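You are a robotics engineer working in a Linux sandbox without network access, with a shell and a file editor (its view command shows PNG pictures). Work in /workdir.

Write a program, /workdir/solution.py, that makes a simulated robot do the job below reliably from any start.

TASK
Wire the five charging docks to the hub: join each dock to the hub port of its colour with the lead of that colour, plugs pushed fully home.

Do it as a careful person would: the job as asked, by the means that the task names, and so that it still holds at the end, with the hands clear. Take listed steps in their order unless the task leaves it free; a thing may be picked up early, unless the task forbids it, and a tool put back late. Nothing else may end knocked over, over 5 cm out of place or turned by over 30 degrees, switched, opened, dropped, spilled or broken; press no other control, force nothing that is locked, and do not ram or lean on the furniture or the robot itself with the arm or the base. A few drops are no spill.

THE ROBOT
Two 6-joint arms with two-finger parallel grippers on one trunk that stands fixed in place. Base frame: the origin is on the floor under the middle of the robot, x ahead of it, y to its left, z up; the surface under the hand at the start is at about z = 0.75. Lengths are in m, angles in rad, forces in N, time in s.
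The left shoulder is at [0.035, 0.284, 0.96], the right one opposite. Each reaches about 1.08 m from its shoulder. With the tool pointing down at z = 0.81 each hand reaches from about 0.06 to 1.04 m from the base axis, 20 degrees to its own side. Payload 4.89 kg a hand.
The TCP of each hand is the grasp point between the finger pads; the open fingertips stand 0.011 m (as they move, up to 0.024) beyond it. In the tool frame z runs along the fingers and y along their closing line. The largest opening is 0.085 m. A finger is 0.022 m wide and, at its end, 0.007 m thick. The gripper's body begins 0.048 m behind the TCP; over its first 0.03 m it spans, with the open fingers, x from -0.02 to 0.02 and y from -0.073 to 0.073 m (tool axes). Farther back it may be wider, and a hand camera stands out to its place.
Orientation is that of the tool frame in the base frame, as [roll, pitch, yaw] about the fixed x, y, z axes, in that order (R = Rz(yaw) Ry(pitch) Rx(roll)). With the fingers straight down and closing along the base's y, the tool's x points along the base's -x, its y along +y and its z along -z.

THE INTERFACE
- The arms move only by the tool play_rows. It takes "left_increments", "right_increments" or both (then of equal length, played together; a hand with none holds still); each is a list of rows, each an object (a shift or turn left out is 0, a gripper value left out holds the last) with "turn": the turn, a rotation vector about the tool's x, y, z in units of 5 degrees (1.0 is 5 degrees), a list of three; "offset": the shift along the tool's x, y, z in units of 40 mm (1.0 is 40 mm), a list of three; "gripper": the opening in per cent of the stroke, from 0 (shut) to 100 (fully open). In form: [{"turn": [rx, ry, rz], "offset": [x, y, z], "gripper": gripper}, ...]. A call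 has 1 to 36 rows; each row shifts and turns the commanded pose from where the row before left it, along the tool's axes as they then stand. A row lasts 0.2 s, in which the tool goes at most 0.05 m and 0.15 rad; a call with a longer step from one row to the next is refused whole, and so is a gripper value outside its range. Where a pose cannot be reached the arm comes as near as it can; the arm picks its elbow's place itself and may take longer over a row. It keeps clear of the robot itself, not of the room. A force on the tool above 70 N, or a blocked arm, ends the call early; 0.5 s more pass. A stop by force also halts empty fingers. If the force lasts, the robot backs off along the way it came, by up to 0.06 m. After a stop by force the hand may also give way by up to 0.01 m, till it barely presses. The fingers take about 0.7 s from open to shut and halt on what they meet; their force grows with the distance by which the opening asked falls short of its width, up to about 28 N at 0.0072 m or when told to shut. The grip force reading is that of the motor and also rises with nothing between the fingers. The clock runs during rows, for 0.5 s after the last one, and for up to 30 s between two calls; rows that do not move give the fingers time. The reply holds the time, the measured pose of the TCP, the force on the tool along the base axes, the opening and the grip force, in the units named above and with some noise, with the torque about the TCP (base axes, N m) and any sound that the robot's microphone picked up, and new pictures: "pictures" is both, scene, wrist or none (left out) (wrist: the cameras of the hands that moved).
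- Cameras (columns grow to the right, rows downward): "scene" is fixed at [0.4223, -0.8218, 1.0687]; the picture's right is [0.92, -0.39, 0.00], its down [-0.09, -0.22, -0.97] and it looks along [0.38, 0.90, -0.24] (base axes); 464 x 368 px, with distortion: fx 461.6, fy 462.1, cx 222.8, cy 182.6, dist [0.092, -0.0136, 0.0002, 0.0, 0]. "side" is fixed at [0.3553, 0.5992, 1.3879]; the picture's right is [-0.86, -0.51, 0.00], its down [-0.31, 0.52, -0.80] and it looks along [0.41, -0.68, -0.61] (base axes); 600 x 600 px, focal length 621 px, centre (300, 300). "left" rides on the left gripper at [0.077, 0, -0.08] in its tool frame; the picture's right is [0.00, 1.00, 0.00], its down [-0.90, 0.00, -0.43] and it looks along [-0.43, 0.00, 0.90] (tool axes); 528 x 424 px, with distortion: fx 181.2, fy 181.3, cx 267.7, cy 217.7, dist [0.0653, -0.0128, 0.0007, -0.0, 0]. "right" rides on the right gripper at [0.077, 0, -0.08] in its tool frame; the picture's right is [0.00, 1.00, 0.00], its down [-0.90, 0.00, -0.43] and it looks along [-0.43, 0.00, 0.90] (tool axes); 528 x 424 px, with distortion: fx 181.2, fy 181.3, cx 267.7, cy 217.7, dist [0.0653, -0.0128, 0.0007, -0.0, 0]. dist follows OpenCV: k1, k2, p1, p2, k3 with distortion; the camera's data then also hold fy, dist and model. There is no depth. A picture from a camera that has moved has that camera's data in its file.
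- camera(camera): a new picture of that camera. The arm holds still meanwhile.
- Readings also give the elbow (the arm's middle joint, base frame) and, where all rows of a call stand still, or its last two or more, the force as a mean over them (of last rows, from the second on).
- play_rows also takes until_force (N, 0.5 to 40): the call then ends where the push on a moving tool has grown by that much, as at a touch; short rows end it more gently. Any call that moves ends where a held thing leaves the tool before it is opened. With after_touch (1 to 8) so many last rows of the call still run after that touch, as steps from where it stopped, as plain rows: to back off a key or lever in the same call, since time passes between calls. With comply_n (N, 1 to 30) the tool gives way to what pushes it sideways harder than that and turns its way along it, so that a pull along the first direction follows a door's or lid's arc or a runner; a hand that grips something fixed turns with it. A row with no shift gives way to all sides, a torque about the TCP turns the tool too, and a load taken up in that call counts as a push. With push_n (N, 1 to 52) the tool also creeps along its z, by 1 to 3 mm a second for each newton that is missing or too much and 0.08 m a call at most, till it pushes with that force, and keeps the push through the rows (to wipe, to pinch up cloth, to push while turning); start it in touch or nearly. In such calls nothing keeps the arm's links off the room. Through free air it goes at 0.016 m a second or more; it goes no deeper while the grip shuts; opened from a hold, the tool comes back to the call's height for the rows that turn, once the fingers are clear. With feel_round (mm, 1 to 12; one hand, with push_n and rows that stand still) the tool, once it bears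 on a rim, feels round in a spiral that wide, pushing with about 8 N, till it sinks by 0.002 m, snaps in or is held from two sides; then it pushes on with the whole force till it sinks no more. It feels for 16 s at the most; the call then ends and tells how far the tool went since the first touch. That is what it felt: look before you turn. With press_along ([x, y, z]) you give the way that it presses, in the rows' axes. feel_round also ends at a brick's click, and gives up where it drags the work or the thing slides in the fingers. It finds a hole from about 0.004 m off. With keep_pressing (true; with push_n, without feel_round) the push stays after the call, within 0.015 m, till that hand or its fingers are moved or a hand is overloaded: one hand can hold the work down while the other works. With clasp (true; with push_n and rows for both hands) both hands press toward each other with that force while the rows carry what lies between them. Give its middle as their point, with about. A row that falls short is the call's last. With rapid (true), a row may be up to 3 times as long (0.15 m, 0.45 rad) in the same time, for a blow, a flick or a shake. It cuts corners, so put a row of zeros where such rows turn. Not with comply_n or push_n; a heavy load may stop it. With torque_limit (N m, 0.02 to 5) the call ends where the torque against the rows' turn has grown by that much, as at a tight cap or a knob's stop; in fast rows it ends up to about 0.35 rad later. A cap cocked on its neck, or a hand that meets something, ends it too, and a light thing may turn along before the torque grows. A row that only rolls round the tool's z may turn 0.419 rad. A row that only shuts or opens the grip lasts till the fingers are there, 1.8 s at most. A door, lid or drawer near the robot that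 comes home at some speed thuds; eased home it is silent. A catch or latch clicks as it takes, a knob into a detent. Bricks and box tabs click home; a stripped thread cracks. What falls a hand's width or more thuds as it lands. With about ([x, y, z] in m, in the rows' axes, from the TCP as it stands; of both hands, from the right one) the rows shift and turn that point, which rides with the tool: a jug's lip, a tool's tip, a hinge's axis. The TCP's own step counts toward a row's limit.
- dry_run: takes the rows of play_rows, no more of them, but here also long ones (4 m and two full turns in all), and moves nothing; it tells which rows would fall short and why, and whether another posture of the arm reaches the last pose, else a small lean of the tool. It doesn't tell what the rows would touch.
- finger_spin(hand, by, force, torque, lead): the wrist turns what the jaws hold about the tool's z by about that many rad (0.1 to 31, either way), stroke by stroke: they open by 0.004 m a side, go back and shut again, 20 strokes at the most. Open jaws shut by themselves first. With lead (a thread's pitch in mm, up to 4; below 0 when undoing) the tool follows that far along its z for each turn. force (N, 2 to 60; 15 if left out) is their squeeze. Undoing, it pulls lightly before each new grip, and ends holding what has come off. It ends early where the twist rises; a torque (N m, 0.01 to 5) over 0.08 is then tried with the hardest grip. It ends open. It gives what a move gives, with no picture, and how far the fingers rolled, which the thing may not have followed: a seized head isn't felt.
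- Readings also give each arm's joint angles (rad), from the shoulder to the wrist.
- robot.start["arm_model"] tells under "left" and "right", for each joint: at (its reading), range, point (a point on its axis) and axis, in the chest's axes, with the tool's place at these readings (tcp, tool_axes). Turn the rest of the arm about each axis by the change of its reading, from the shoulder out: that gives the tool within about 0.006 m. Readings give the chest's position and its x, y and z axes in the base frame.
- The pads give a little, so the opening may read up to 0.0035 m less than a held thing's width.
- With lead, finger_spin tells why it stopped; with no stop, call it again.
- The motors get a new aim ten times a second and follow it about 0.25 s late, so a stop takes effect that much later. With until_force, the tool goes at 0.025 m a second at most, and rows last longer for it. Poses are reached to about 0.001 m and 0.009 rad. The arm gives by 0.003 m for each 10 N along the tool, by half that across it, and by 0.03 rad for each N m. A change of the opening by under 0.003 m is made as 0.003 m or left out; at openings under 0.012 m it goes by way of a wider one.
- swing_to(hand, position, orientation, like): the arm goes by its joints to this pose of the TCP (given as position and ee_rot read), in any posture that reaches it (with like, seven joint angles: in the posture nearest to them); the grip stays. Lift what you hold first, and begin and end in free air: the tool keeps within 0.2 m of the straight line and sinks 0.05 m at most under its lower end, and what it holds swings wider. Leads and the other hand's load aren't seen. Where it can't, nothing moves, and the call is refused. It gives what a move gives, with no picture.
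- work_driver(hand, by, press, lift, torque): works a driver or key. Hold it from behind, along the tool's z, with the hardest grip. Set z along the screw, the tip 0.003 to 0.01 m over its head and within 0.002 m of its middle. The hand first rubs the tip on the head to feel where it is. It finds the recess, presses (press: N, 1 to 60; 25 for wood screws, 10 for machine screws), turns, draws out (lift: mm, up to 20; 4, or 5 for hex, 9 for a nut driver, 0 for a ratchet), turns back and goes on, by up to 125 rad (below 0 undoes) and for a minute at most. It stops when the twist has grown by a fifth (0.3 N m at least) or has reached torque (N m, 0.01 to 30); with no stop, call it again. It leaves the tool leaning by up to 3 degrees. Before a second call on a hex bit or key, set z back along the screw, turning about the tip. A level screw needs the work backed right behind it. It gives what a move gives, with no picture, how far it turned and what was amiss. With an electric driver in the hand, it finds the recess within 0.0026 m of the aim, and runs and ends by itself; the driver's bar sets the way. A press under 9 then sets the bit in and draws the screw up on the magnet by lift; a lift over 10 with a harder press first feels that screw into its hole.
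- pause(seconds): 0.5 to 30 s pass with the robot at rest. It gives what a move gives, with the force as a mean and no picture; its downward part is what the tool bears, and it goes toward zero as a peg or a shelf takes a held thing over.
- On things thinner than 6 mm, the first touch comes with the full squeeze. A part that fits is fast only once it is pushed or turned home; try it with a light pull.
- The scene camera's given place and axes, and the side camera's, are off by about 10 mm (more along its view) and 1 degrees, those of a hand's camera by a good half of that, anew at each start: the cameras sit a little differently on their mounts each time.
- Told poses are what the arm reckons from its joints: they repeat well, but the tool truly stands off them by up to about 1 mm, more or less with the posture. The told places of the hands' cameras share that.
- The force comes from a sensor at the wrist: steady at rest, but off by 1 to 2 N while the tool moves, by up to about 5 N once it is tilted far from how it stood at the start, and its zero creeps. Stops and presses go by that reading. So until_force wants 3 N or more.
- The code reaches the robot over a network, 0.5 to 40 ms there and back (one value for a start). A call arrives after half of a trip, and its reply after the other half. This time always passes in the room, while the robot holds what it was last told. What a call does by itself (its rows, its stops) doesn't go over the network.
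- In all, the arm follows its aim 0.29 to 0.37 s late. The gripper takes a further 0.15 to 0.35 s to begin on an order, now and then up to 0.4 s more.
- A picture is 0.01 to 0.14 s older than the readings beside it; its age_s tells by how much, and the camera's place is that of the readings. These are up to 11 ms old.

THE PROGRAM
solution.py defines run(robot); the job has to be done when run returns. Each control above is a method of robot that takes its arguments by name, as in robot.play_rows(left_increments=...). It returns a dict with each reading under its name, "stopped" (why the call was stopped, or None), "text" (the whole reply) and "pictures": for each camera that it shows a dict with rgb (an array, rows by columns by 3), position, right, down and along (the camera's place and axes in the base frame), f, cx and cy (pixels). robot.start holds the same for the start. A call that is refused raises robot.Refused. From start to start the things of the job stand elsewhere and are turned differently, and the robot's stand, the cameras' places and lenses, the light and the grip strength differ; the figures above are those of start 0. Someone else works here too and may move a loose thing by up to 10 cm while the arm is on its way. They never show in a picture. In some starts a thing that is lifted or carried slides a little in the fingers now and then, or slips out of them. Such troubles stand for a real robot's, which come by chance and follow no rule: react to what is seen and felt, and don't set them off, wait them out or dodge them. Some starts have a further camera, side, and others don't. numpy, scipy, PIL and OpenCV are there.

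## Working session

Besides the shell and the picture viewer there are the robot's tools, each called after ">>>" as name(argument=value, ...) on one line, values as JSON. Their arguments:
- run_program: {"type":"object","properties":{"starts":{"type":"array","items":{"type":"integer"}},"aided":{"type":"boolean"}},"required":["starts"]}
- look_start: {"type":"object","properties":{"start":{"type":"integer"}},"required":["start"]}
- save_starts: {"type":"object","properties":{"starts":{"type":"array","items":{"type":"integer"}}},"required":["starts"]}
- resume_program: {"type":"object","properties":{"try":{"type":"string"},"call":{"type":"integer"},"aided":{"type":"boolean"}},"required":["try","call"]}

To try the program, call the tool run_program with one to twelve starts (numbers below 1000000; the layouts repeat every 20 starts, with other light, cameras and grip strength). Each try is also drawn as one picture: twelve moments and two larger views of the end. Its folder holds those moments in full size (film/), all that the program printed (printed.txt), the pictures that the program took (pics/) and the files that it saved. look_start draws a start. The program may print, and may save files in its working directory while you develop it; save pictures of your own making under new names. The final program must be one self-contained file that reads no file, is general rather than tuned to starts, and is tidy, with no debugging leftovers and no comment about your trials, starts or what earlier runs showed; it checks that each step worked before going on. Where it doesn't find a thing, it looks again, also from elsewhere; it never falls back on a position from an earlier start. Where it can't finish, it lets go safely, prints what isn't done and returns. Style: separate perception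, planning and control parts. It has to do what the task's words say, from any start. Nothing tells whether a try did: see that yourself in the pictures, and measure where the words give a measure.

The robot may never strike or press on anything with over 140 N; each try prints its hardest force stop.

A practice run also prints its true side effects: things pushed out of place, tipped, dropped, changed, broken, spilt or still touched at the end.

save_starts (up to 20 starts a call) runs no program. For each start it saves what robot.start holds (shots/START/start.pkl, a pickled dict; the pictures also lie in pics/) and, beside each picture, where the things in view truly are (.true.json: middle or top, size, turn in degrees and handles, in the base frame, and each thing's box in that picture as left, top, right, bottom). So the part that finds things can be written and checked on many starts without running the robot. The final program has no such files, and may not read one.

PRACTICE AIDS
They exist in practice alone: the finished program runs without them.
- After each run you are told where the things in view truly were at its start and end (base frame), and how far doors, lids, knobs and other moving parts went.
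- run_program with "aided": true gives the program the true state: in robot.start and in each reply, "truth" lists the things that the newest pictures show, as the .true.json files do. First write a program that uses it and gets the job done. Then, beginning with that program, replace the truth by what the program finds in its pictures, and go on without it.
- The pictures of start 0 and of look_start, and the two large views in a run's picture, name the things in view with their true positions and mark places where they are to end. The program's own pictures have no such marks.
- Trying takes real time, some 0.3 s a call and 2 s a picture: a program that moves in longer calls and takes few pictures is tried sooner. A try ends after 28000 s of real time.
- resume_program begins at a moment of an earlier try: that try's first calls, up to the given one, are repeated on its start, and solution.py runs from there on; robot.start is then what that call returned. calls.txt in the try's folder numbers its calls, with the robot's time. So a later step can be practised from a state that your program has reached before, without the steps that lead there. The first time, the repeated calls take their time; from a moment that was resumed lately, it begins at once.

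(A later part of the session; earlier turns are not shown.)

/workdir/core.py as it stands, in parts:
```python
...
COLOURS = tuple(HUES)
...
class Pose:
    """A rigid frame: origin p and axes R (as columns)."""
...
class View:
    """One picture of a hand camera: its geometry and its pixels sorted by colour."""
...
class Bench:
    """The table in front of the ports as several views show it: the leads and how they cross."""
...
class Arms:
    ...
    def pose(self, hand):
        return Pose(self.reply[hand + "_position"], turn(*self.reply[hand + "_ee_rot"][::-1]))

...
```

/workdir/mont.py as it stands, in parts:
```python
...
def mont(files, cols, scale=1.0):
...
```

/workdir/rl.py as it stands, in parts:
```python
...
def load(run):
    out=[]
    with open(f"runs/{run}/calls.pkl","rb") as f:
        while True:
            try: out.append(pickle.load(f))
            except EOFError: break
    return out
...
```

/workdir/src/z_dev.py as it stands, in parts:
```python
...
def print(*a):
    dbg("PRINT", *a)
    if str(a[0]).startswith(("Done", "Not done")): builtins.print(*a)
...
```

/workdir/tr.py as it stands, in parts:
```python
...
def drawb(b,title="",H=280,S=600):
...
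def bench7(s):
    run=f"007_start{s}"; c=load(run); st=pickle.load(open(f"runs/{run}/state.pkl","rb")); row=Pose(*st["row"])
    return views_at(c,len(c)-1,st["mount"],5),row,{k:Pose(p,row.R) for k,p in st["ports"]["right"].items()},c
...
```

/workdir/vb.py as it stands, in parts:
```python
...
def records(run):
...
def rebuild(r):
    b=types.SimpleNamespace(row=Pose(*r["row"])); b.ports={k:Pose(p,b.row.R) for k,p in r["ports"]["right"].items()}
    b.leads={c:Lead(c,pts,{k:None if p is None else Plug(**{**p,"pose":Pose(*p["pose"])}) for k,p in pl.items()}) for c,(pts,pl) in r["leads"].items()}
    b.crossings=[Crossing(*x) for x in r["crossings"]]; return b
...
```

```bash
cd /workdir && sed -n 250,282p src/b_perception.py; echo ------; cat src/z_dev.py; echo ------; cat vb.py; echo ------; cat tr.py; echo -----; cat vis.py; echo -----; cat lg.sh; ls; ls runs
```

```text
                                (points[9], points[10], (CORD_RADIUS, CORD_RADIUS))):
        share = np.clip((pixels - a) @ (b - a) / ((b - a) @ (b - a) + 1e-9), 0, 1)
        off_axis = np.linalg.norm(pixels - a - share[:, None] * (b - a), axis=1)
        distance = np.minimum(distance, off_axis - (first + (last - first) * share) * scale)
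    return distance


def pixels_on_plug(view, colour, pose, width, margin, usable):
    """The pixels on and around a plug that tell about its outline, with their cover."""
    middle = pose.apply([-0.018, 0, 0])
    scale = view.scale(middle)
    span = np.arange(-int(0.032 * scale) - margin, int(0.032 * scale) + margin + 1)
    pixels = grid(span, span) + np.rint(view.project(middle))
    pixels = pixels[outside_plug(view, pose, width, scale, pixels) < margin]
    cord = view.project(pose.apply([-SLEEVE_END - 0.015, 0, 0]))
    others = ndimage.binary_dilation((view.labels > 0) & ~view.mask(colour))
    keep = (usable(view, pixels) & ~view.sample(others, pixels)
            & (np.linalg.norm(pixels - cord, axis=1) > 0.008 * scale + margin / 2))
    return view, scale, pixels[keep], view.sample(view.cover(colour), pixels[keep])


def fit_plug(views, colour, pose, width, doubt, usable=View.unhidden):
    """Fits the plug's model to pictures and returns its pose, width and misfit.

    doubt tells how far the given values may be off: x, y, z of the body's middle, roll, pitch,
    yaw (all in the plug's axes) and the width.
    """
    doubt = np.array(doubt, float)
    unit = np.minimum(doubt, [1e-3, 1e-3, 1e-3, 0.05, 0.05, 0.05, 1e-3])
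    middle = pose.slid(x=-BODY_LENGTH / 2)

    def decode(x):
        change = x * unit
------


# ---- development wrapper (not part of the final program) ----
import pickle, time, functools, traceback, builtins
np.set_printoptions(precision=1, suppress=True, linewidth=200)
_LOG = open("log.txt", "w"); _T = {}; _N = [0]; _clock = [0.0]
def dbg(*a):
    builtins.print("[%d %.0f]" % (_N[0], _clock[0]), *a, file=_LOG, flush=True)
def print(*a):
    dbg("PRINT", *a)
    if str(a[0]).startswith(("Done", "Not done")): builtins.print(*a)
def _pp(p): return "(%.1f %.1f %.1f | y%.1f p%.1f r%.1f)" % (*(p.p * 1e3), *np.degrees([p.yaw, p.pitch, p.roll]))
def _tr(key):
    t = _T.get("%s %s plug" % (key[1], key[0]))
    if not t: return "T?"
    y = np.radians(t["yaw"] + 90); c = np.array(t["centre"]) + np.array([np.cos(y), np.sin(y), 0]) * (0.013 if key[1] == "wide" else 0.014)
    return "T(%.0f %.0f %.0f | y%.0f t%.0f h%.0f)" % (*(c * 1e3), t["yaw"] + 90, t["tilt"], 1e3 * np.diff(t["foot_top_z"])[0])
class _Spy:
    def __init__(s, robot):
        s.r = robot; s.start = robot.start; s.Refused = robot.Refused; s.f = open("calls.pkl", "wb"); s._save("start", {}, robot.start)
    def _save(s, name, kw, rep):
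        for t in rep.get("truth", []) or []: _T[t["name"]] = t
        d = dict(rep); d["pictures"] = {k: {**v, "rgb": cv2.imencode(".png", v["rgb"], [16, 1])[1]} for k, v in (rep.get("pictures") or {}).items()}
        pickle.dump((name, kw, d), s.f); s.f.flush()
    def __getattr__(s, name):
        def call(**kw):
            rep = getattr(s.r, name)(**kw); _N[0] += 1; _clock[0] = rep.get("clock", _clock[0]); s._save(name, kw, rep)
            if rep.get("stopped"): dbg("STOP", rep["stopped"][:75], [rep.get(h + "_ft_force") for h in HANDS])
            if rep.get("heard"): dbg("HEARD", rep["heard"])
            return rep
        return call
def _wrap(cls, name, after=None, before=None):
    f = getattr(cls, name) if cls else globals()[name]
    @functools.wraps(f)
    def g(*a, **k):
        if before: before(*a, **k)
        r = f(*a, **k)
        if after: after(r, *a, **k)
        return r
    setattr(cls, name, g) if cls else globals().__setitem__(name, g)
_fit = [0]
_wrap(None, "fit_plug", lambda r, *a, **k: _fit.__setitem__(0, r[2]))
_wrap(None, "calibrate", lambda r, S, row: dbg("calib", len(S), None if r is None else (r[0] * 1e3, len(r[1]), np.mean(list(r[1].values()), 0)[[0, 2]] * 1e3)))
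_B = open("bench.pkl", "wb"); _W = []
def _lead(L): return L.colour[0] + str(len(L.points) * 5) + "".join(" -" if p is None else " P" if p.in_port else " (%.0f %.0f %.0f y%.0f p%.0f r%.0f f%.2f)" % (*(p.pose.p * 1e3 - [0, 0, 750]), *np.degrees([p.pose.yaw, p.pose.pitch, p.pose.roll]), p.misfit) for p in L.plugs.values())
def _pl(p): return None if p is None else dict(colour=p.colour, kind=p.kind, pose=(p.pose.p, p.pose.R), width=p.width, misfit=p.misfit, in_port=p.in_port)
def _survey(b, s, *a):
    dbg("SURVEY", len(b.views), " | ".join(_lead(L) for L in b.leads.values() if len(L.anchored) < 2 or not L.whole), "X", " ".join(x.upper[0] + ">" + x.lower[0] for x in b.crossings))
    pickle.dump(dict(n=_N[0], nviews=len(b.views), mount=s.arms.mount, row=(s.row.p, s.row.R), table=s.table, ports={h: {k: p.p for k, p in v.items()} for h, v in s.ports.items()}, seated=set(s.seated), last=s.last_lifted, failures=dict(s.failures), draws=dict(s.draws),
        leads={c: (L.points, {k: _pl(p) for k, p in L.plugs.items()}) for c, L in b.leads.items()}, crossings=[(x.lower, x.upper, x.point) for x in b.crossings], truth=dict(_T)), _B); _B.flush()
_wrap(Wiring, "survey", _survey)
def _job(s, j):
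    if isinstance(j, Draw): dbg("DRAW", j.colour, j.hand, _pp(j.pinch), "by", j.shift[:2] * 1e3, "lift", j.lift)
    else: dbg("CARRY", j.plug.kind, j.plug.colour, _pp(j.plug.pose), j.hand, "tilt%.0f open%.0f" % (np.degrees(j.tilt), j.opening * 1e3), "-> port" if j.to_port else "-> spot", _pp(j.spot))
    pickle.dump(dict(n=_N[0], job=dict(colour=j.colour, pinch=(j.pinch.p, j.pinch.R), shift=j.shift) if isinstance(j, Draw) else dict(key=j.plug.key, at=j.plug.pose.p, spot=j.spot.p, to_port=j.to_port)), _B); _B.flush()
_wrap(Wiring, "do", before=_job)
_wrap(Wiring, "locate", lambda r, s, h, p, *a: dbg("  locate", _pp(r), "f%.2f" % _fit[0], _tr(p.key), "w%.1f" % (1e3 * s.arms.opening(h))))
_E = [None]
_wrap(None, "body_ends", lambda r, *a: _E.__setitem__(0, r))
_wrap(None, "find_cord", lambda r, *a: dbg("  cord", r))
_wrap(Wiring, "come_down", lambda r, *a, **k: r and dbg("  short %.1f" % (r * 1e3)))
_wrap(Arms, "grip", lambda r, s, h, o, **k: o == 0 and dbg("  grip %.1f" % (1e3 * s.opening(h))))
_wrap(Wiring, "has_slid", lambda r, s, j, hold: dbg("  slid", r, _E[0] - hold.edges, _pp(s.arms.pose(j.hand) @ hold.pose), _tr(j.plug.key)))
_F = []
_wrap(Arms, "move", lambda r, s, t, **k: _F.append((s.pose(list(t)[0]).p[0] * 1e3, s.force(list(t)[0]), s.heard("snap"))))
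_wrap(Wiring, "push", lambda r, s, *a: dbg("  push", r, " ".join("%.1f:%.0f%s" % (x, -f[0], "*" * n) for x, f, n in _F), "lat", _F[-1][1][1:]), lambda *a: _F.clear())
_wrap(None, "fit_seated_plug", lambda r, v, key, port: dbg("  seat", key, None if r is None else round(r * 1e3, 1), "f%.2f" % _fit[0], _tr(key)))
_run = run
def run(robot):
    t = time.time()
    try: _run(_Spy(robot))
    except Exception: dbg(traceback.format_exc()); raise
    dbg("real", round(time.time() - t), "cpu", round(time.process_time()))
------
"""python3 vb.py RUN [first last] : draws the surveys of a run with the jobs that followed"""
from vis import *
import types
def records(run):
    out=[]
    with open(f"runs/{run}/bench.pkl","rb") as f:
        while True:
            try: r=pickle.load(f)
            except EOFError: break
            if "job" in r: out[-1]["jobs"].append(r["job"])
            else: r["jobs"]=[]; out.append(r)
    return out
def rebuild(r):
    b=types.SimpleNamespace(row=Pose(*r["row"])); b.ports={k:Pose(p,b.row.R) for k,p in r["ports"]["right"].items()}
    b.leads={c:Lead(c,pts,{k:None if p is None else Plug(**{**p,"pose":Pose(*p["pose"])}) for k,p in pl.items()}) for c,(pts,pl) in r["leads"].items()}
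    b.crossings=[Crossing(*x) for x in r["crossings"]]; return b
def render(r,S=480):
    b=rebuild(r); im=np.full((int(0.53*S),int(1.07*S),3),40,np.uint8); Q=lambda p:(int((0.49-p[1])*S),int((0.915-p[0])*S))
    cv2.line(im,Q([0.572,0.6]),Q([0.572,-0.6]),(90,90,90),1)
    for k,p in b.ports.items(): cv2.circle(im,Q(p.p),3,BGR[k[0]],-1 if k in r["seated"] else 1)
    for c,L in b.leads.items():
        for p in L.points: cv2.circle(im,Q(p),1 if p[2]<0.765 else 2,BGR[c],-1)
        for k,p in L.plugs.items():
            if p is not None and not p.in_port:
                q=p.pose.apply(np.array([[0,1,0],[0,-1,0],[-1,-1,0],[-1,1,0]])*[BODY_LENGTH,BODY_WIDTH[k]/2,0])
                cv2.polylines(im,[np.array([Q(x) for x in q])],True,(255,255,255) if p.misfit<1 else (255,0,255),1)
            t=r["truth"].get(f"{k} {c} plug")
            if t and (p is None or np.linalg.norm(p.pose.apply([-0.0135,0,0])-t["centre"])>0.006): cv2.drawMarker(im,Q(t["centre"]),BGR[c],1,9)
    for x in b.crossings: cv2.circle(im,Q(x.point),5,BGR[x.upper],1)
    for j in r["jobs"]:
        if "pinch" in j: cv2.arrowedLine(im,Q(j["pinch"][0]),Q(j["pinch"][0]+j["shift"]),(255,255,0),1,tipLength=0.1)
        else: cv2.arrowedLine(im,Q(j["at"]),Q(b.ports[j["key"]].p if j["to_port"] else j["spot"]),(255,255,255),1,tipLength=0.05)
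    cv2.putText(im,str(r["n"]),(2,im.shape[0]-5),0,0.45,(255,255,255)); return im
if __name__=="__main__":
    R=records(sys.argv[1]); a,z=(int(sys.argv[2]),int(sys.argv[3])) if len(sys.argv)>3 else (0,9999)
    cv2.imwrite("v/a.png",mont([render(r) for r in R if a<=r["n"]<=z],3))
------
import time, pickle, sys
from surv import *
def drawb(b,title="",H=280,S=600):
    im=np.full((H,640,3),40,np.uint8); P=lambda p:(int(300-p[1]*S),int((0.91-p[0])*S))
    for c,L in b.leads.items():
        for p in L.points: cv2.circle(im,P(p),max(1,int((p[2]-0.748)*70+1)),BGR[c],-1 if p[2]>0.749 else 1)
        for k,p in L.plugs.items():
            if p is not None and not p.in_port:
                q=p.pose.apply(np.array([[0,1,0],[0,-1,0],[-1,-1,0],[-1,1,0]])*[BODY_LENGTH,BODY_WIDTH[k]/2,0])
                cv2.polylines(im,[np.array([P(x) for x in q])],True,(255,255,255) if p.misfit<1 else (255,0,255),1)
    for x in b.crossings: cv2.circle(im,P(x.point),6,BGR[x.upper],1)
    cv2.putText(im,title,(2,H-5),0,0.45,(255,255,255)); return im
def bench7(s):
    run=f"007_start{s}"; c=load(run); st=pickle.load(open(f"runs/{run}/state.pkl","rb")); row=Pose(*st["row"])
    return views_at(c,len(c)-1,st["mount"],5),row,{k:Pose(p,row.R) for k,p in st["ports"]["right"].items()},c
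def truth(c,n):
    T={}
    for x in c[:n+1]:
        for t in x[2].get("truth",[]) or []: T[t["name"]]=t
    return T
def report(b,T):
    out=[]
    for col in COLOURS:
        L=b.leads.get(col)
        if L is None: out.append(col+" NONE"); continue
        o=f"{col[0]}{len(L.points)*5}"
        for k,p in L.plugs.items():
            t=T.get(f"{k} {col} plug")
            if p is None: o+=" --"
            elif p.in_port: o+=" P"
            elif t: o+=" %.0f/%.2f"%(1e3*np.linalg.norm(p.pose.apply([-0.0135,0,0])-t["centre"]),p.misfit)
        out.append(o)
    return " | ".join(out)
if __name__=="__main__":
    ims=[]
    for s in (1,2,4,5,9,11,14,16):
        V,row,ports,c=bench7(s); t=time.time()
        b=Bench(V,row,ports,set())
        print(s,report(b,truth(c,99)),round(time.time()-t,1)); ims.append(drawb(b,str(s)))
    cv2.imwrite("v/a.png",mont(ims,2))
-----
from tr import *
def predict(L,p,shift,lift):
    nodes=L.points[np.rint(np.linspace(0,len(L.points)-1,NODES)).astype(int),:2]; i=np.argmin(np.linalg.norm((nodes[1:]+nodes[:-1])/2-p[:2],axis=1)); n=round(np.linalg.norm(shift)/0.015)
    drag=np.minimum(np.abs(np.arange(NODES)-i-0.5)*LEAD_LENGTH/NODES/(1.2*lift**0.5),1)**4
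    for kind,end in zip(KINDS,([0,1],[-1,-2])): drag[end]=100 if kind in L.anchored else 3*drag[end]
    return list(trailed(nodes,drag[None],np.array([i]),shift[None,:2]/n,n))[-1][0]
def drawjob(im,P,j,S=600):
    Q=lambda p:(int(300-p[1]*S),int((0.91-p[0])*S))
    cv2.line(im,Q([0.572,0.6]),Q([0.572,-0.6]),(90,90,90),1)
    for k,p in P.ports.items(): cv2.circle(im,Q(p.p),3,BGR[k[0]],-1)
    if isinstance(j,Carry):
        cv2.arrowedLine(im,Q(j.plug.pose.p),Q(P.ports[j.plug.key].p if j.to_port else j.spot.p),(255,255,255),1,tipLength=0.05); cv2.drawMarker(im,Q(j.spot.p),(255,255,255),0,6)
    elif j is not None:
        sh=predict(P.leads[j.colour],j.pinch.p,j.shift,j.lift)
        cv2.polylines(im,[np.array([Q(p) for p in sh])],False,tuple(int(0.5*v+120) for v in BGR[j.colour]),1)
        cv2.arrowedLine(im,Q(j.pinch.p),Q(j.pinch.p+j.shift),(255,255,255),1,tipLength=0.1)
if __name__=="__main__":
    from collections import Counter
    ims=[]
    for s in (2,5,9,16):
        V,row,ports,c=bench7(s); b=Bench(V,row,ports,set()); reach={h:Reach(c[0][2],h) for h in HANDS}
        P=Planner(b,reach,set(),None); im=drawb(b,str(s)+" "+" ".join(l.colour for l in P._order())); t=time.time(); drawjob(im,P,P.choose(Counter(),Counter())); print(time.time()-t); ims.append(im)
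    cv2.imwrite("v/a.png",mont(ims,2))
-----
#!/bin/bash
# short log: only what is unusual
grep -v "  locate\|  cord [0-9-]\|  grip\|STOP\|  short\|HEARD snap\|calib" runs/$1/log.txt | sed 's/ | y/ y/g' | awk '
$3=="SURVEY" { if ($4!=12) print $1,"SURVEY",$4; next }
$3=="push" { if ($4!="True") print substr($0,1,170); next }
$3=="slid" { gsub(/[\[\]]/," "); if ($4=="True" || $5>1.5 || $5<-1.5 || $6>1 || $6<-1) print $0; next }
$3=="seat" { if ($6=="None" || $6>0.3) print; next }
$3=="CARRY" { print $1,$3,$4,$5,$6,$7,$8,$9,$10,$11,$12,$13,$16; next }
{ print substr($0,1,150) }'
__pycache__
base.py
build.sh
core.py
dbgtr.py
lay.py
lg.sh
mont.py
per0.py
pics
rl.py
runs
shots
solution.py
src
start0
surv.py
t1.py
t2.py
t3.py
t4.py
t5.py
t6.py
t7.py
tr.py
tr2.py
v
vb.py
vis.py
002_start0
003_start0
003_start13
003_start2
003_start8
004_start0
005_start0
006_start0
006_start1
007_start1
007_start11
007_start14
007_start16
007_start2
007_start4
007_start5
007_start9
008_start0
009_start0
009_start1
009_start2
009_start9
```

```bash
cd /workdir && cat rl.py surv.py t7.py mont.py; du -sh runs/* | tail -20; df -h . | tail -1; ls shots | head -30
```

```text
import pickle, cv2, numpy as np, sys
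from mont import mont
def load(run):
    out=[]
    with open(f"runs/{run}/calls.pkl","rb") as f:
        while True:
            try: out.append(pickle.load(f))
            except EOFError: break
    return out
def pic(call, cam):
    p=call[2]["pictures"][cam]; return {**p,"rgb":cv2.imdecode(p["rgb"],1)}
def show(calls, nums, name, cols=3, scale=1.0, cams=("left","right","scene","side"), crop=None):
    ims=[]
    for n in nums:
        for cam in calls[n][2]["pictures"]:
            if cam in cams:
                im=pic(calls[n],cam)["rgb"][...,::-1].copy()
                if crop: im=im[crop[0]:crop[1],crop[2]:crop[3]].copy()
                cv2.putText(im,f"{n} {cam}",(4,14),0,0.45,(255,255,255),1); ims.append(im)
    cv2.imwrite(f"v/{name}.png",mont(ims,cols,scale))
if __name__=="__main__":
    c=load(sys.argv[1]); show(c,[int(x) for x in sys.argv[3].split(",")],sys.argv[2],int(sys.argv[4]) if len(sys.argv)>4 else 3, float(sys.argv[5]) if len(sys.argv)>5 else 1.0)
import re, numpy as np, cv2
from rl import *
import core
from core import *
BGR={"red":(40,40,230),"orange":(20,140,255),"yellow":(30,220,230),"green":(60,190,50),"blue":(230,110,40)}
def mounts(run):
    L=[l for l in open(f"runs/{run}/log.txt") if "calib" in l and "array" in l][-2:]
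    return {h:np.array([float(x) for x in re.search(r"array\(\[(.*?)\]",l).group(1).split(",")])/1e3 for h,l in zip(HANDS,L)}
def survey_calls(run):
    ns=sorted({int(l[1:].split()[0]) for l in open(f"runs/{run}/log.txt") if "   see" in l or "MISSING" in l})
    return ns
def views_at(c,n,m,k=3):
    return [View(pic(c[i],h),m[h],True) for i in range(n-k+1,n+1) for h in c[i][2]["pictures"]]
def draw(b):
    im=np.full(b.shape+(3,),40,np.uint8)
    for col,l in b.cords.items(): im[l]=BGR[col]
    return im[::-1,::-1][:, 80:-80].copy()
if __name__=="__main__":
    ims=[]
    for run,ns in (("006_start0",(33,90,147,212,270,300,329)),("006_start1",(33,86,146,211,237,266,293))):
        c=load(run); m=mounts(run)
        for n in ns:
            b=Bench(views_at(c,n,m),Pose([0.8995,-0.04,0.75])); im=draw(b); cv2.putText(im,f"{run} {n}",(2,160),0,0.4,(255,255,255)); ims.append(im)
    ims=[ims[i+7*j] for i in range(7) for j in range(2)]
    cv2.imwrite("v/a.png",mont(ims,2,1.4))
from vb import *
import core,glob
cases=[]
for run in ("008_start0","009_start0","009_start1","009_start2","009_start9"):
    R=records(run)
    for a in range(len(R)-1):
        for j in R[a]["jobs"]:
            if "pinch" not in j: continue
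            b0,b1=rebuild(R[a]),rebuild(R[a+1]); L0,L1=b0.leads[j["colour"]],b1.leads.get(j["colour"])
            if L1 is None or not(L0.whole and L1.whole) or any(p.misfit>1 for L in (L0,L1) for p in L.plugs.values()): continue
            if run=="008_start0" and j["colour"]=="red" and a>0: continue
            if run=="009_start9" and j["colour"]=="yellow": continue
            log=[l for l in open(f"runs/{run}/log.txt") if "DRAW "+j["colour"] in l and "%.1f"%(j["pinch"][0][0]*1e3) in l][0]
            cases.append((run,R[a+1],L0,L1,j,float(log.split()[-1])))
print(len(cases))
nod=lambda L:L.points[np.rint(np.linspace(0,len(L.points)-1,25)).astype(int),:2]
def sim(L,j,lift,pw,l0,l1):
    nodes=nod(L); i=np.argmin(np.linalg.norm((nodes[1:]+nodes[:-1])/2-j["pinch"][0][:2],axis=1)); n=max(1,round(np.linalg.norm(j["shift"])/0.015))
    drag=np.minimum(np.abs(np.arange(25)-i-0.5)*LEAD_LENGTH/25/(l0 if lift<0.02 else l1),1)**4
    for kind,end in zip(KINDS,([0,1],[-1,-2])): drag[end]=100 if kind in L.anchored else pw*drag[end]
    return list(core.trailed(nodes,drag[None],np.array([i]),j["shift"][None,:2]/n,n))[-1][0]
res=[]
for K in (0.5,1,1.5,2.2,3.2,5):
  for pw in (1.5,3,6):
    for l0,l1 in ((0.08,0.1),(0.08,0.14),(0.12,0.14),(0.12,0.18),(0.12,0.22),(0.16,0.18)):
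        core.STIFFNESS=K; e=[np.linalg.norm(sim(L0,j,lift,pw,l0,l1)-nod(L1),axis=1)[[1,-2]] for _,_,L0,L1,j,lift in cases]
        res.append((round(1e3*float(np.mean(e)),1),K,pw,l0,l1))
print(sorted(res)[:8],[r for r in res if r[1:]==(2.2,3,0.12,0.22)])
_,core.STIFFNESS,*p=min(res)
for run,r,L0,L1,j,lift in cases: print(run,r["n"],j["colour"],lift,(1e3*np.linalg.norm(sim(L0,j,lift,*p)-nod(L1),axis=1)[[1,-2]]).round(),(1e3*np.linalg.norm(nod(L0)-nod(L1),axis=1)[[1,-2]]).round())
import cv2, numpy as np, sys
def mont(files, cols, scale=1.0):
    ims=[cv2.imread(f) if isinstance(f,str) else f for f in files]
    ims=[cv2.resize(i,None,fx=scale,fy=scale,interpolation=cv2.INTER_CUBIC) if scale!=1 else i for i in ims]
    h=max(i.shape[0] for i in ims); w=max(i.shape[1] for i in ims)
    rows=(len(ims)+cols-1)//cols
    out=np.zeros((rows*h,cols*w,3),np.uint8)
    for k,i in enumerate(ims):
        r,c=divmod(k,cols); out[r*h:r*h+i.shape[0],c*w:c*w+i.shape[1]]=i
    return out
29M	runs/003_start13
28M	runs/003_start2
29M	runs/003_start8
36M	runs/004_start0
35M	runs/005_start0
238M	runs/006_start0
197M	runs/006_start1
28M	runs/007_start1
33M	runs/007_start11
29M	runs/007_start14
30M	runs/007_start16
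29M	runs/007_start2
32M	runs/007_start4
32M	runs/007_start5
33M	runs/007_start9
63M	runs/008_start0
355M	runs/009_start0
158M	runs/009_start1
180M	runs/009_start2
537M	runs/009_start9
/dev/vda        252G  3.6G   78G   5% /
0
1
10
11
12
13
14
15
16
17
18
19
2
3
4
5
6
7
8
9
```

```bash
cd /workdir && cat lay.py; ls shots/8 shots/8/pics; python3 vb.py 009_start0 0 200
```

```text
import json,glob,numpy as np,cv2
from mont import mont
BGR={"red":(40,40,230),"orange":(20,140,255),"yellow":(30,220,230),"green":(60,190,50),"blue":(230,110,40)}
def things(s):
    T={}
    for f in sorted(glob.glob(f"shots/{s}/pics/*.true.json")):
        t=json.load(open(f))
        for x in t.get("things",t): T[x["name"]]=x
    return T
PORT={"green":(-.165,-.265),"orange":(-.125,-.355),"blue":(-.085,.095),"red":(-.045,.275),"yellow":(-.005,.185)}
if __name__=="__main__":
    ims=[]
    for s in range(20):
        T=things(s); 
        if s==0: print([k for k in T])
        ys=[v["centre"][1] for k,v in T.items() if "dock" in k and "docked" not in k]
        off=round((max(ys)-0.275)/0.05)*0.05 if ys else 0
        im=np.full((200,390,3),40,np.uint8); P=lambda x,y:(int(190-(y)*400),int((0.92-x)*400))
        cv2.line(im,P(.565,1),P(.565,-1),(90,90,90))
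        for c,(a,b) in PORT.items():
            half=abs(a-b)/2; d={"green":.175,"orange":.135,"blue":.155,"yellow":.15,"red":.09}[c]
            t=np.linspace(0,np.pi,30); pts=[P(.865-d*np.sin(u),(a+b)/2+off+half*np.cos(u)) for u in t]
            pts=[P(.9,max(a,b)+off)]+pts+[P(.9,min(a,b)+off)]
            cv2.polylines(im,[np.array(pts)],False,tuple(int(v*0.45) for v in BGR[c]),1)
        for c in BGR:
            L=T.get(f"{c} charging lead")
            if L: cv2.polylines(im,[np.array([P(*p[:2]) for p in L["corners"]])],True,BGR[c],1)
            for k,r in (("wide",5),("small",3)):
                p=T.get(f"{k} {c} plug")
                if p: cv2.circle(im,P(*p["centre"][:2]),r,BGR[c],-1)
        cv2.putText(im,f"{s} off {off:.2f}",(2,195),0,0.45,(255,255,255)); ims.append(im)
    cv2.imwrite("v/a.png",mont(ims,4))
shots/8:
pics
start.pkl

shots/8/pics:
000_left.json
000_left.png
000_left.true.json
000_right.json
000_right.png
000_right.true.json
000_scene.json
000_scene.png
000_scene.true.json
000_side.json
000_side.png
000_side.true.json
```

View /workdir/v/a.png

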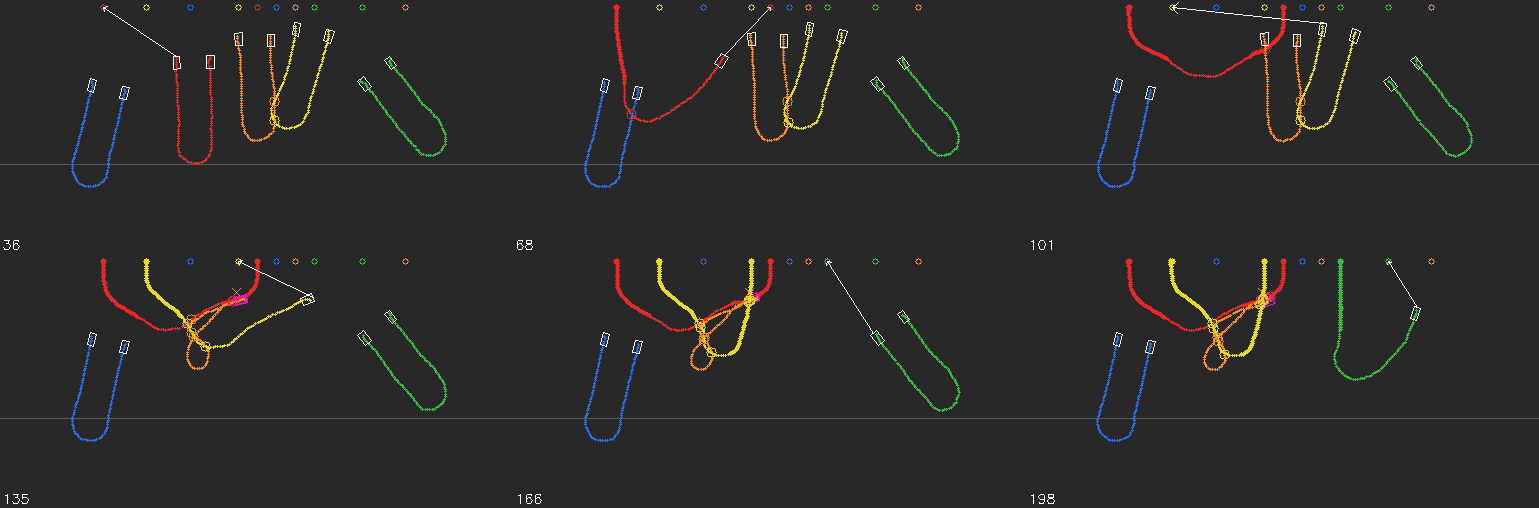

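```bash
cd /workdir && cat > t8.py <<'EOF'
from tr import *
from vb import records, rebuild
ims=[]
for s in (1,2,4,5,9,11,14,16):
    V,row,ports,c=bench7(s); b=Bench(V,row,ports,set()); ims.append(drawb(b,str(s)+" "+" ".join(x.upper[0]+">"+x.lower[0] for x in b.crossings)))
cv2.imwrite("v/a.png",mont(ims,2))
ims=[]
for s in (3,6,7,8,10,12,13,15,17,18,19):
    import os
    for cam in ("left","right"):
        im=cv2.imread(f"shots/{s}/pics/000_{cam}.png"); cv2.putText(im,f"{s} {cam}",(4,14),0,0.5,(255,255,255)); ims.append(im[:300])
cv2.imwrite("v/b.png",mont(ims,4,0.9))
EOF
python3 t8.py
```

```text
(no output)
```

View /workdir/v/a.png

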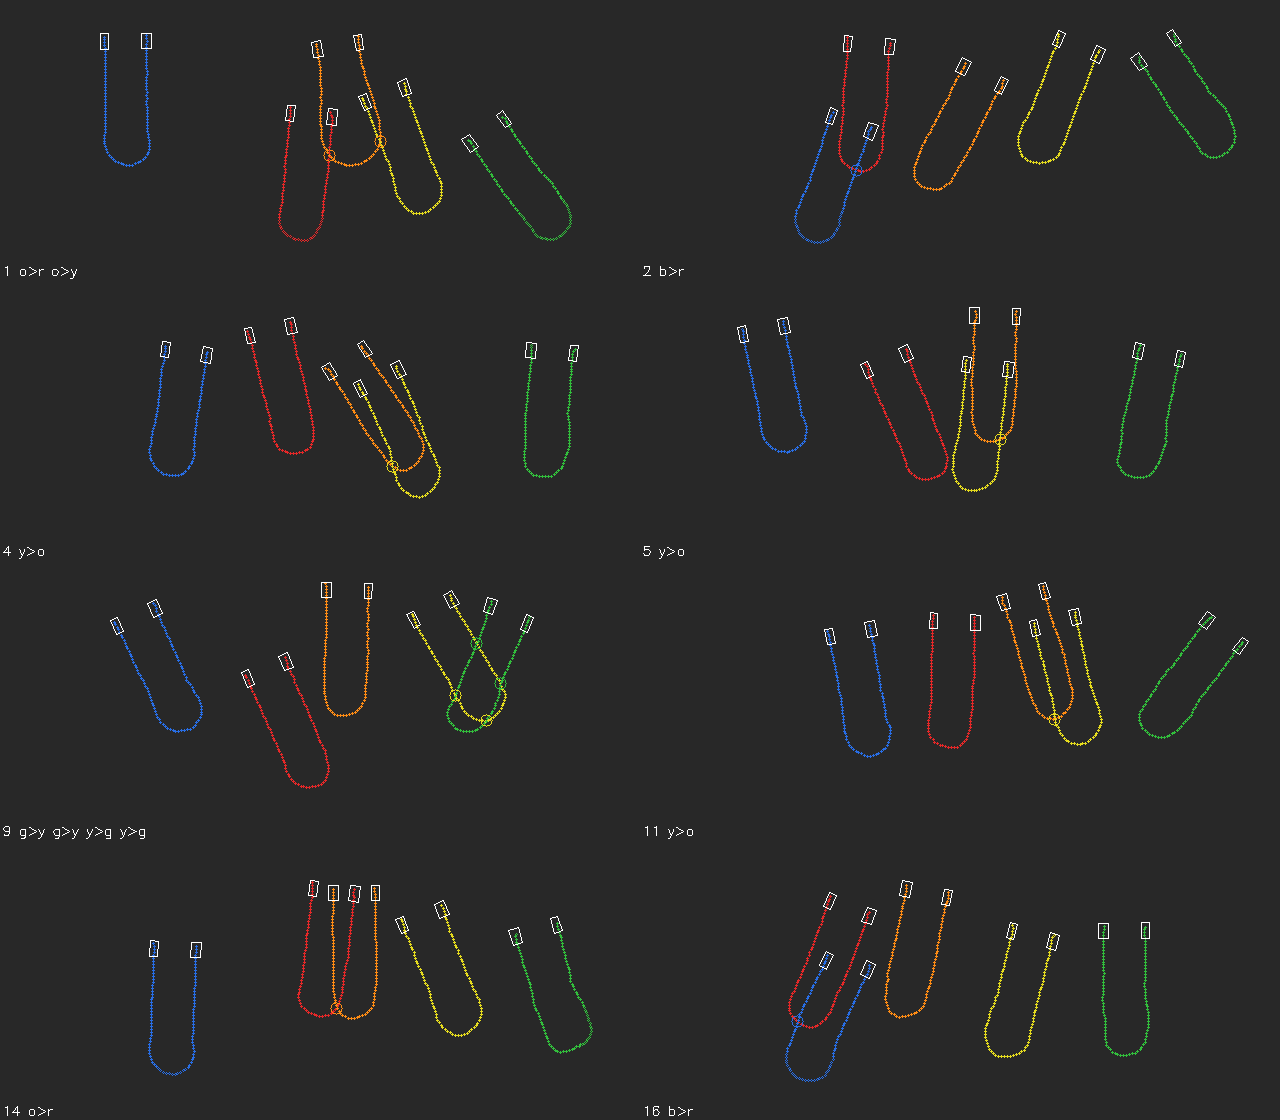

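View /workdir/v/b.png

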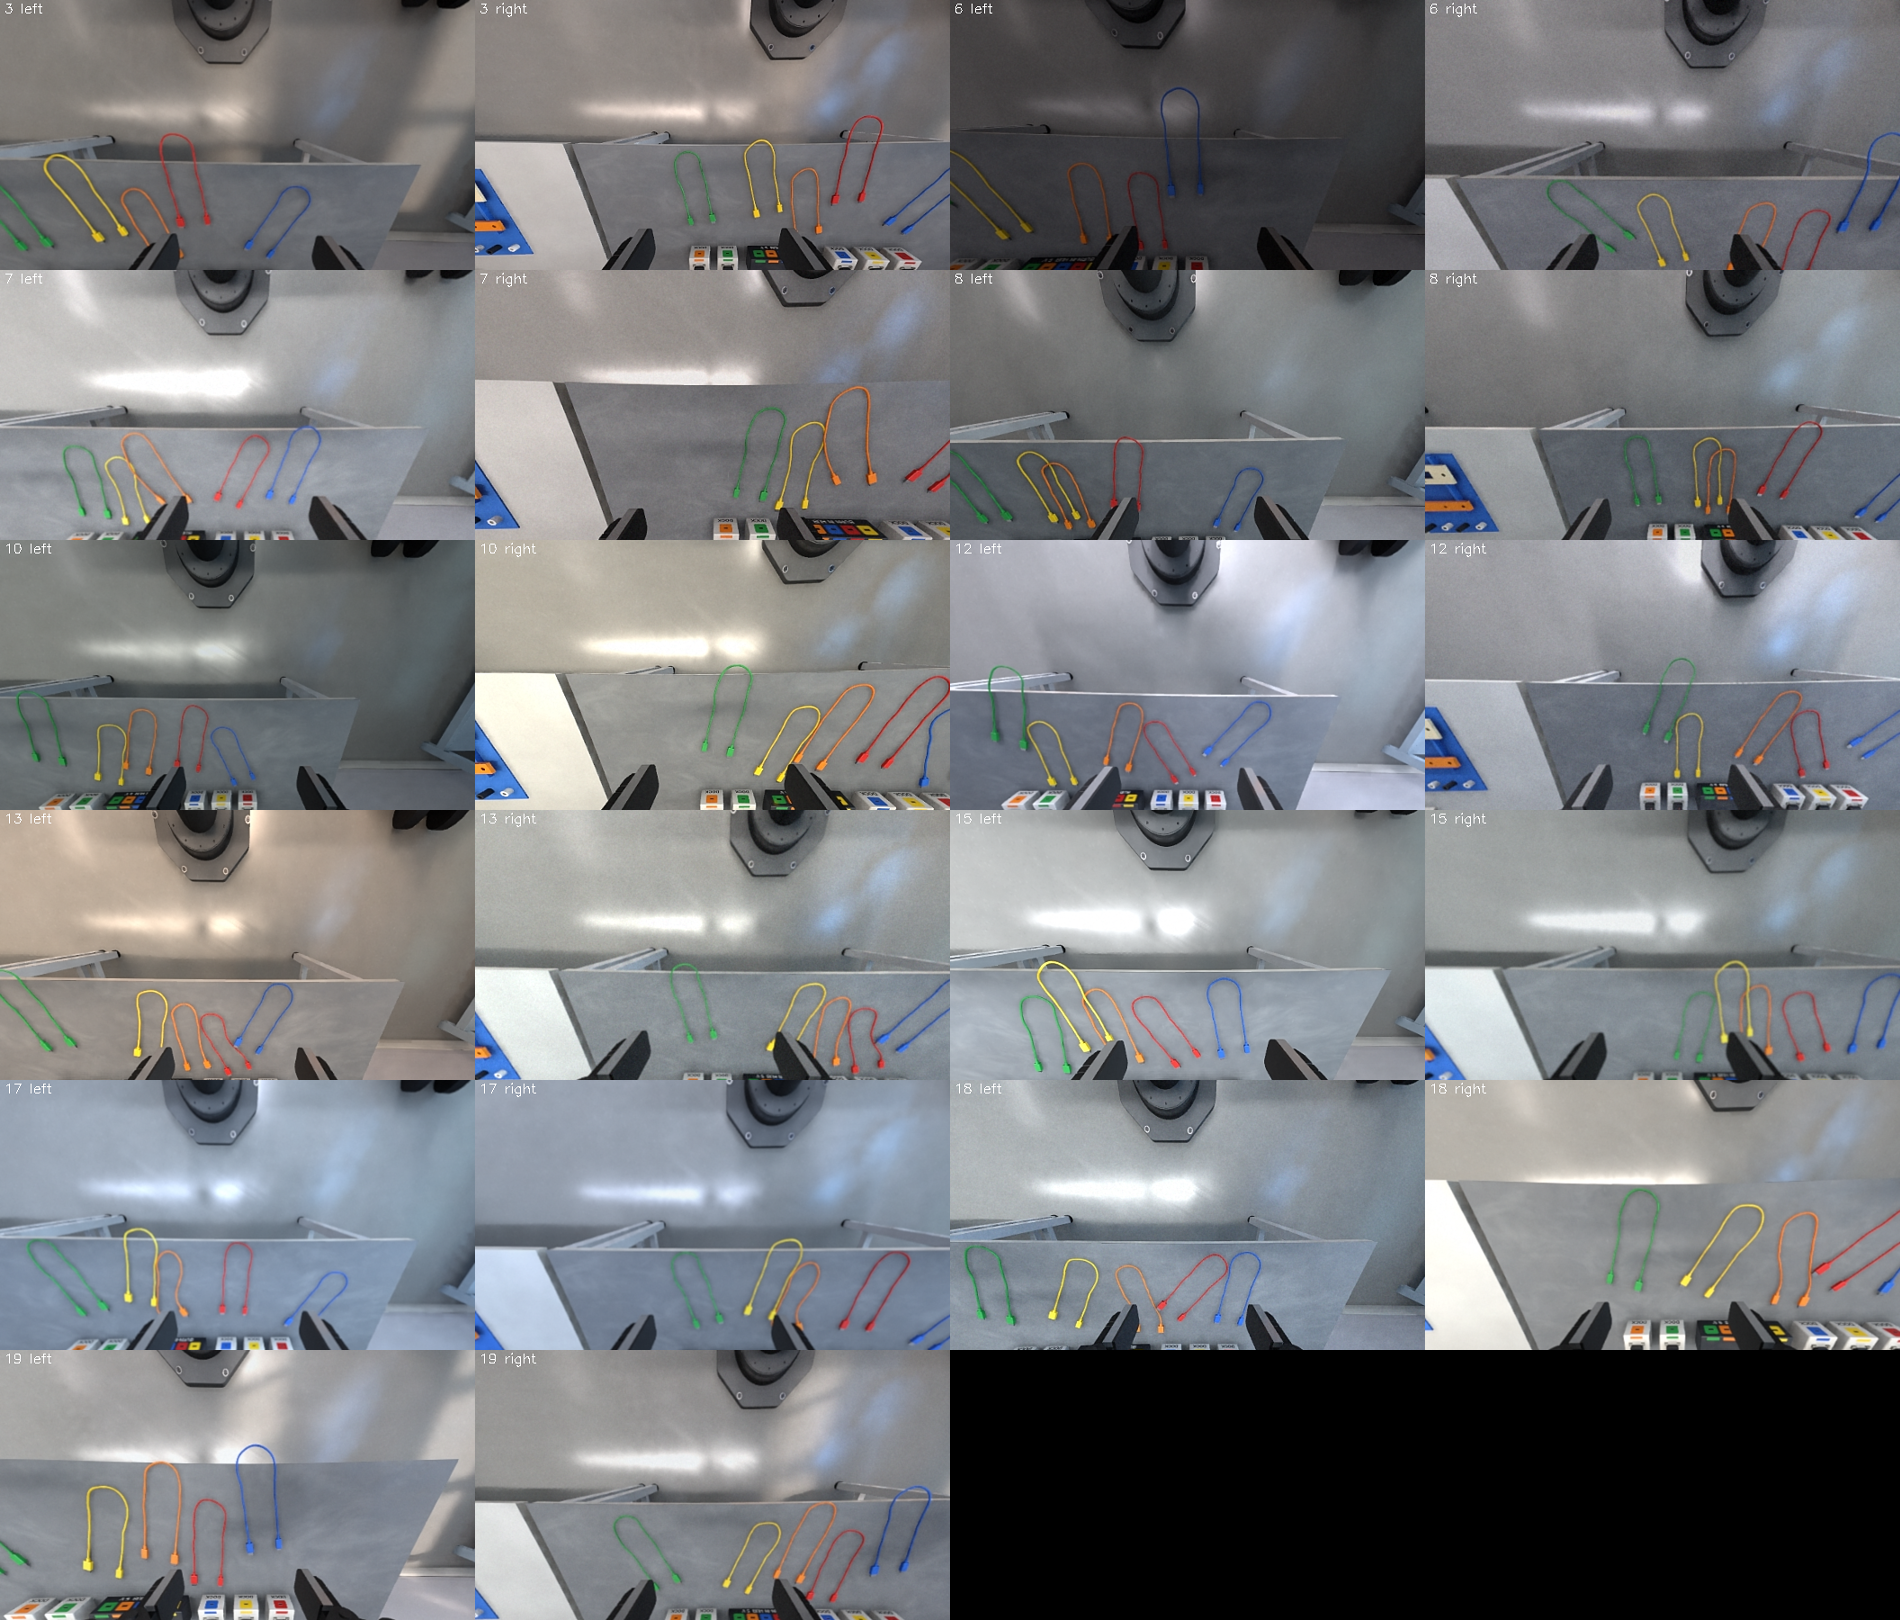

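```bash
cd /workdir && cat > reb.py <<'EOF'
"""rebuilds recorded surveys with the present code"""
from vb import *
import functools
@functools.lru_cache(1)
def calls(run): return load(run)
def rebench(run,r,variants=1):
    c=calls(run); k=r["nviews"]//2; first=r["n"]-k+1
    V=[View(pic(c[i],h),r["mount"][h],True) for i in range(first,first+min(k,6*variants)) for h in c[i][2]["pictures"]]
    row=Pose(*r["row"]); return Bench(V,row,{k:Pose(p,row.R) for k,p in r["ports"]["right"].items()},r["seated"])
def record(b,r):
    pl=lambda p: None if p is None else dict(colour=p.colour, kind=p.kind, pose=(p.pose.p, p.pose.R), width=p.width, misfit=p.misfit, in_port=p.in_port)
    return {**r,"leads":{c:(L.points,{k:pl(p) for k,p in L.plugs.items()}) for c,L in b.leads.items()},"crossings":[(x.lower,x.upper,x.point) for x in b.crossings]}
if __name__=="__main__":
    for run in sys.argv[1:]:
        for r in records(run):
            b=rebuild(r); bad=[f"{c}{len(L.points)*5}" for c,L in b.leads.items() if not L.whole]+[c+" none" for c in COLOURS if c not in b.leads]
            bad+=[f"{k} {c} unfit" for c,L in b.leads.items() for k,p in L.plugs.items() if p is not None and p.misfit>1]
            if bad or r["nviews"]>12: print(run,r["n"],r["nviews"],bad)
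EOF
python3 reb.py 009_start0 009_start1 009_start2 009_start9
```

```text
009_start0 135 12 ['wide orange unfit', 'small orange unfit']
009_start0 166 12 ['wide orange unfit', 'small orange unfit']
009_start0 198 12 ['wide orange unfit', 'small orange unfit']
009_start0 228 12 ['wide orange unfit', 'small orange unfit']
009_start0 280 36 []
009_start0 323 36 ['orange265']
009_start0 355 36 ['orange255', 'wide orange unfit']
009_start0 387 36 ['orange275']
009_start0 419 36 ['orange260', 'wide orange unfit']
009_start0 451 36 ['orange215']
009_start0 496 36 ['orange220']
009_start0 546 36 ['orange220']
009_start0 592 36 ['orange405']
009_start0 619 36 ['orange215']
009_start0 637 36 ['orange220']
009_start0 655 36 ['orange215']
009_start1 134 12 ['wide blue unfit']
009_start1 164 12 ['wide blue unfit']
009_start1 184 12 ['wide blue unfit']
009_start1 217 12 ['wide blue unfit']
009_start1 250 12 ['wide blue unfit']
009_start1 283 12 ['wide blue unfit']
009_start1 317 12 ['wide blue unfit']
009_start1 388 12 ['red235']
009_start2 166 12 ['wide orange unfit']
009_start2 198 12 ['wide orange unfit']
009_start2 217 12 ['wide orange unfit']
009_start2 250 12 ['wide orange unfit']
009_start2 282 12 ['wide orange unfit']
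009_start2 301 12 ['wide orange unfit']
009_start2 367 12 ['wide orange unfit']
009_start2 399 12 ['wide orange unfit']
009_start2 432 12 ['wide orange unfit']
009_start9 87 12 ['wide green unfit', 'small green unfit']
009_start9 107 12 ['wide orange unfit', 'small orange unfit', 'wide green unfit', 'small green unfit']
009_start9 128 12 ['wide red unfit', 'small red unfit', 'wide orange unfit', 'small orange unfit', 'wide green unfit', 'small green unfit']
009_start9 154 36 ['wide red unfit', 'small red unfit', 'wide orange unfit', 'small orange unfit', 'wide green unfit', 'small green unfit']
009_start9 187 36 ['green385', 'wide orange unfit', 'small orange unfit', 'wide green unfit', 'small green unfit']
009_start9 208 12 ['wide red unfit', 'small red unfit', 'wide orange unfit', 'small orange unfit', 'wide green unfit', 'small green unfit']
009_start9 227 12 ['wide red unfit', 'small red unfit', 'wide orange unfit', 'small orange unfit', 'wide yellow unfit', 'wide green unfit', 'small green unfit']
009_start9 260 36 ['blue340', 'wide red unfit', 'small orange unfit']
009_start9 281 12 ['small red unfit', 'wide green unfit', 'small green unfit', 'wide blue unfit', 'small blue unfit']
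009_start9 312 36 ['wide green unfit', 'small green unfit', 'wide blue unfit', 'small blue unfit']
009_start9 352 24 ['yellow305', 'wide green unfit', 'small green unfit', 'wide blue unfit', 'small blue unfit']
009_start9 378 24 ['wide green unfit', 'small green unfit', 'wide blue unfit', 'small blue unfit']
009_start9 415 24 ['yellow300', 'small green unfit', 'wide blue unfit', 'small blue unfit']
009_start9 431 12 ['yellow200', 'wide green unfit', 'small green unfit', 'wide blue unfit', 'small blue unfit']
009_start9 463 36 ['green375', 'small green unfit', 'wide blue unfit', 'small blue unfit']
009_start9 509 36 ['wide green unfit', 'small green unfit', 'wide blue unfit', 'small blue unfit']
009_start9 535 24 ['wide green unfit', 'small green unfit', 'wide blue unfit', 'small blue unfit']
009_start9 560 24 ['yellow300', 'wide green unfit', 'small green unfit', 'wide blue unfit', 'small blue unfit']
009_start9 599 24 ['wide green unfit', 'small green unfit', 'wide blue unfit', 'small blue unfit']
009_start9 641 24 ['wide green unfit', 'small green unfit', 'wide blue unfit', 'small blue unfit']
009_start9 662 12 ['wide green unfit', 'small green unfit', 'wide blue unfit', 'small blue unfit']
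009_start9 681 12 ['wide blue unfit', 'small blue unfit']
009_start9 702 12 ['yellow300', 'wide blue unfit', 'small blue unfit']
009_start9 721 12 ['wide blue unfit', 'small blue unfit']
009_start9 753 12 ['yellow300', 'wide blue unfit', 'small blue unfit']
009_start9 789 12 ['yellow300', 'wide blue unfit', 'small blue unfit']
009_start9 853 12 ['yellow300']
009_start9 867 12 ['yellow445']
009_start9 895 12 ['yellow300']
```

```bash
cd /workdir && python3 vb.py 009_start9 0 470; grep -n "SURVEY" runs/009_start9/log.txt | head -6 | cut -c1-600
```

```text
3:[36 78] SURVEY 12 r485 (752 28 6 y23 p-1 r6 f0.10) (725 92 5 y23 p-0 r14 f0.12) | o480 (873 -44 5 y-1 p-0 r-1 f0.11) (871 -114 5 y-1 p-0 r-10 f0.10) | y480 (856 -246 5 y30 p0 r-2 f0.09) (822 -184 5 y27 p-1 r-2 f0.10) | g485 (845 -321 5 y-17 p2 r-6 f0.10) (816 -384 5 y-23 p-0 r-5 f0.11) | b480 (842 247 5 y25 p-1 r1 f0.10) (812 311 5 y25 p-1 r1 f0.11) X g>y g>y y>g y>g
8:[55 132] SURVEY 12 r480 (752 28 6 y23 p-1 r6 f0.11) (725 92 5 y23 p-0 r15 f0.12) | o480 (873 -44 6 y-1 p-1 r1 f0.11) (871 -114 6 y-1 p-0 r-8 f0.11) | y480 (857 -245 5 y39 p-0 r-3 f0.09) (837 3 6 y58 p2 r6 f0.10) | g485 (843 -321 5 y-31 p1 r-3 f0.10) (798 -357 5 y-66 p1 r-0 f0.09) | b485 (842 247 5 y25 p-1 r1 f0.10) (812 311 5 y25 p-1 r0 f0.11) X y>o y>o g>y g>y y>g y>g
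17:[87 194] SURVEY 12 r485 (752 28 6 y23 p-1 r7 f0.11) (725 92 6 y23 p-0 r14 f0.12) | o475 (873 -44 6 y-1 p-1 r-1 f0.11) (870 -115 6 y-8 p-1 r-7 f0.11) | y480 (850 -229 6 y-56 p-3 r-6 f0.11) P | g490 (818 -244 8 y-86 p0 r0 finf) (819 -242 4 y-87 p0 r0 finf) | b485 (842 247 5 y25 p-1 r2 f0.10) (812 311 5 y25 p-0 r1 f0.11) X y>o y>o g>y g>y y>g y>g
21:[107 240] SURVEY 12 r480 (752 29 6 y16 p-1 r-3 f0.10) (725 92 5 y23 p-0 r14 f0.12) | o470 (884 33 4 y12 p-0 r0 finf) (825 15 4 y4 p-0 r0 finf) | y485 (852 -22 7 y-54 p-3 r-7 f0.15) P | g485 (815 -43 11 y-89 p0 r0 finf) (815 -38 10 y-94 p0 r0 finf) | b485 (844 247 5 y10 p-0 r-2 f0.10) (812 311 5 y25 p-0 r-1 f0.11) X y>o g>o g>o g>o g>o g>o g>o g>o g>o g>y g>y y>g y>g
25:[128 284] SURVEY 12 r495 (724 90 4 y19 p-0 r0 finf) (726 84 4 y49 p-0 r0 finf) | o495 (833 117 8 y30 p-0 r0 finf) (830 120 10 y35 p-0 r0 finf) | y475 (834 66 7 y-42 p2 r-8 f0.14) P | g490 (802 38 12 y-79 p0 r0 finf) (807 39 10 y-76 p0 r0 finf) | b485 (844 247 5 y10 p0 r-1 f0.10) (812 311 5 y25 p-1 r1 f0.11) X y>o y>o g>o g>o g>o g>o g>o g>o g>y g>y y>g y>g y>b y>b
30:[154 349] SURVEY 36 r490 (722 91 6 y20 p-0 r0 finf) (726 81 4 y48 p-0 r0 finf) | o495 (836 120 4 y42 p-0 r0 finf) (830 123 9 y40 p-0 r0 finf) | y485 (838 67 7 y-35 p2 r-9 f0.17) P | g485 (813 42 9 y-72 p0 r0 finf) (817 37 9 y-68 p0 r0 finf) | b480 (844 247 4 y10 p1 r-2 f0.09) (812 311 5 y25 p-0 r-5 f0.09) X y>o y>o g>o g>o g>o g>o g>o g>o g>y g>y y>g y>g y>b y>b
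```

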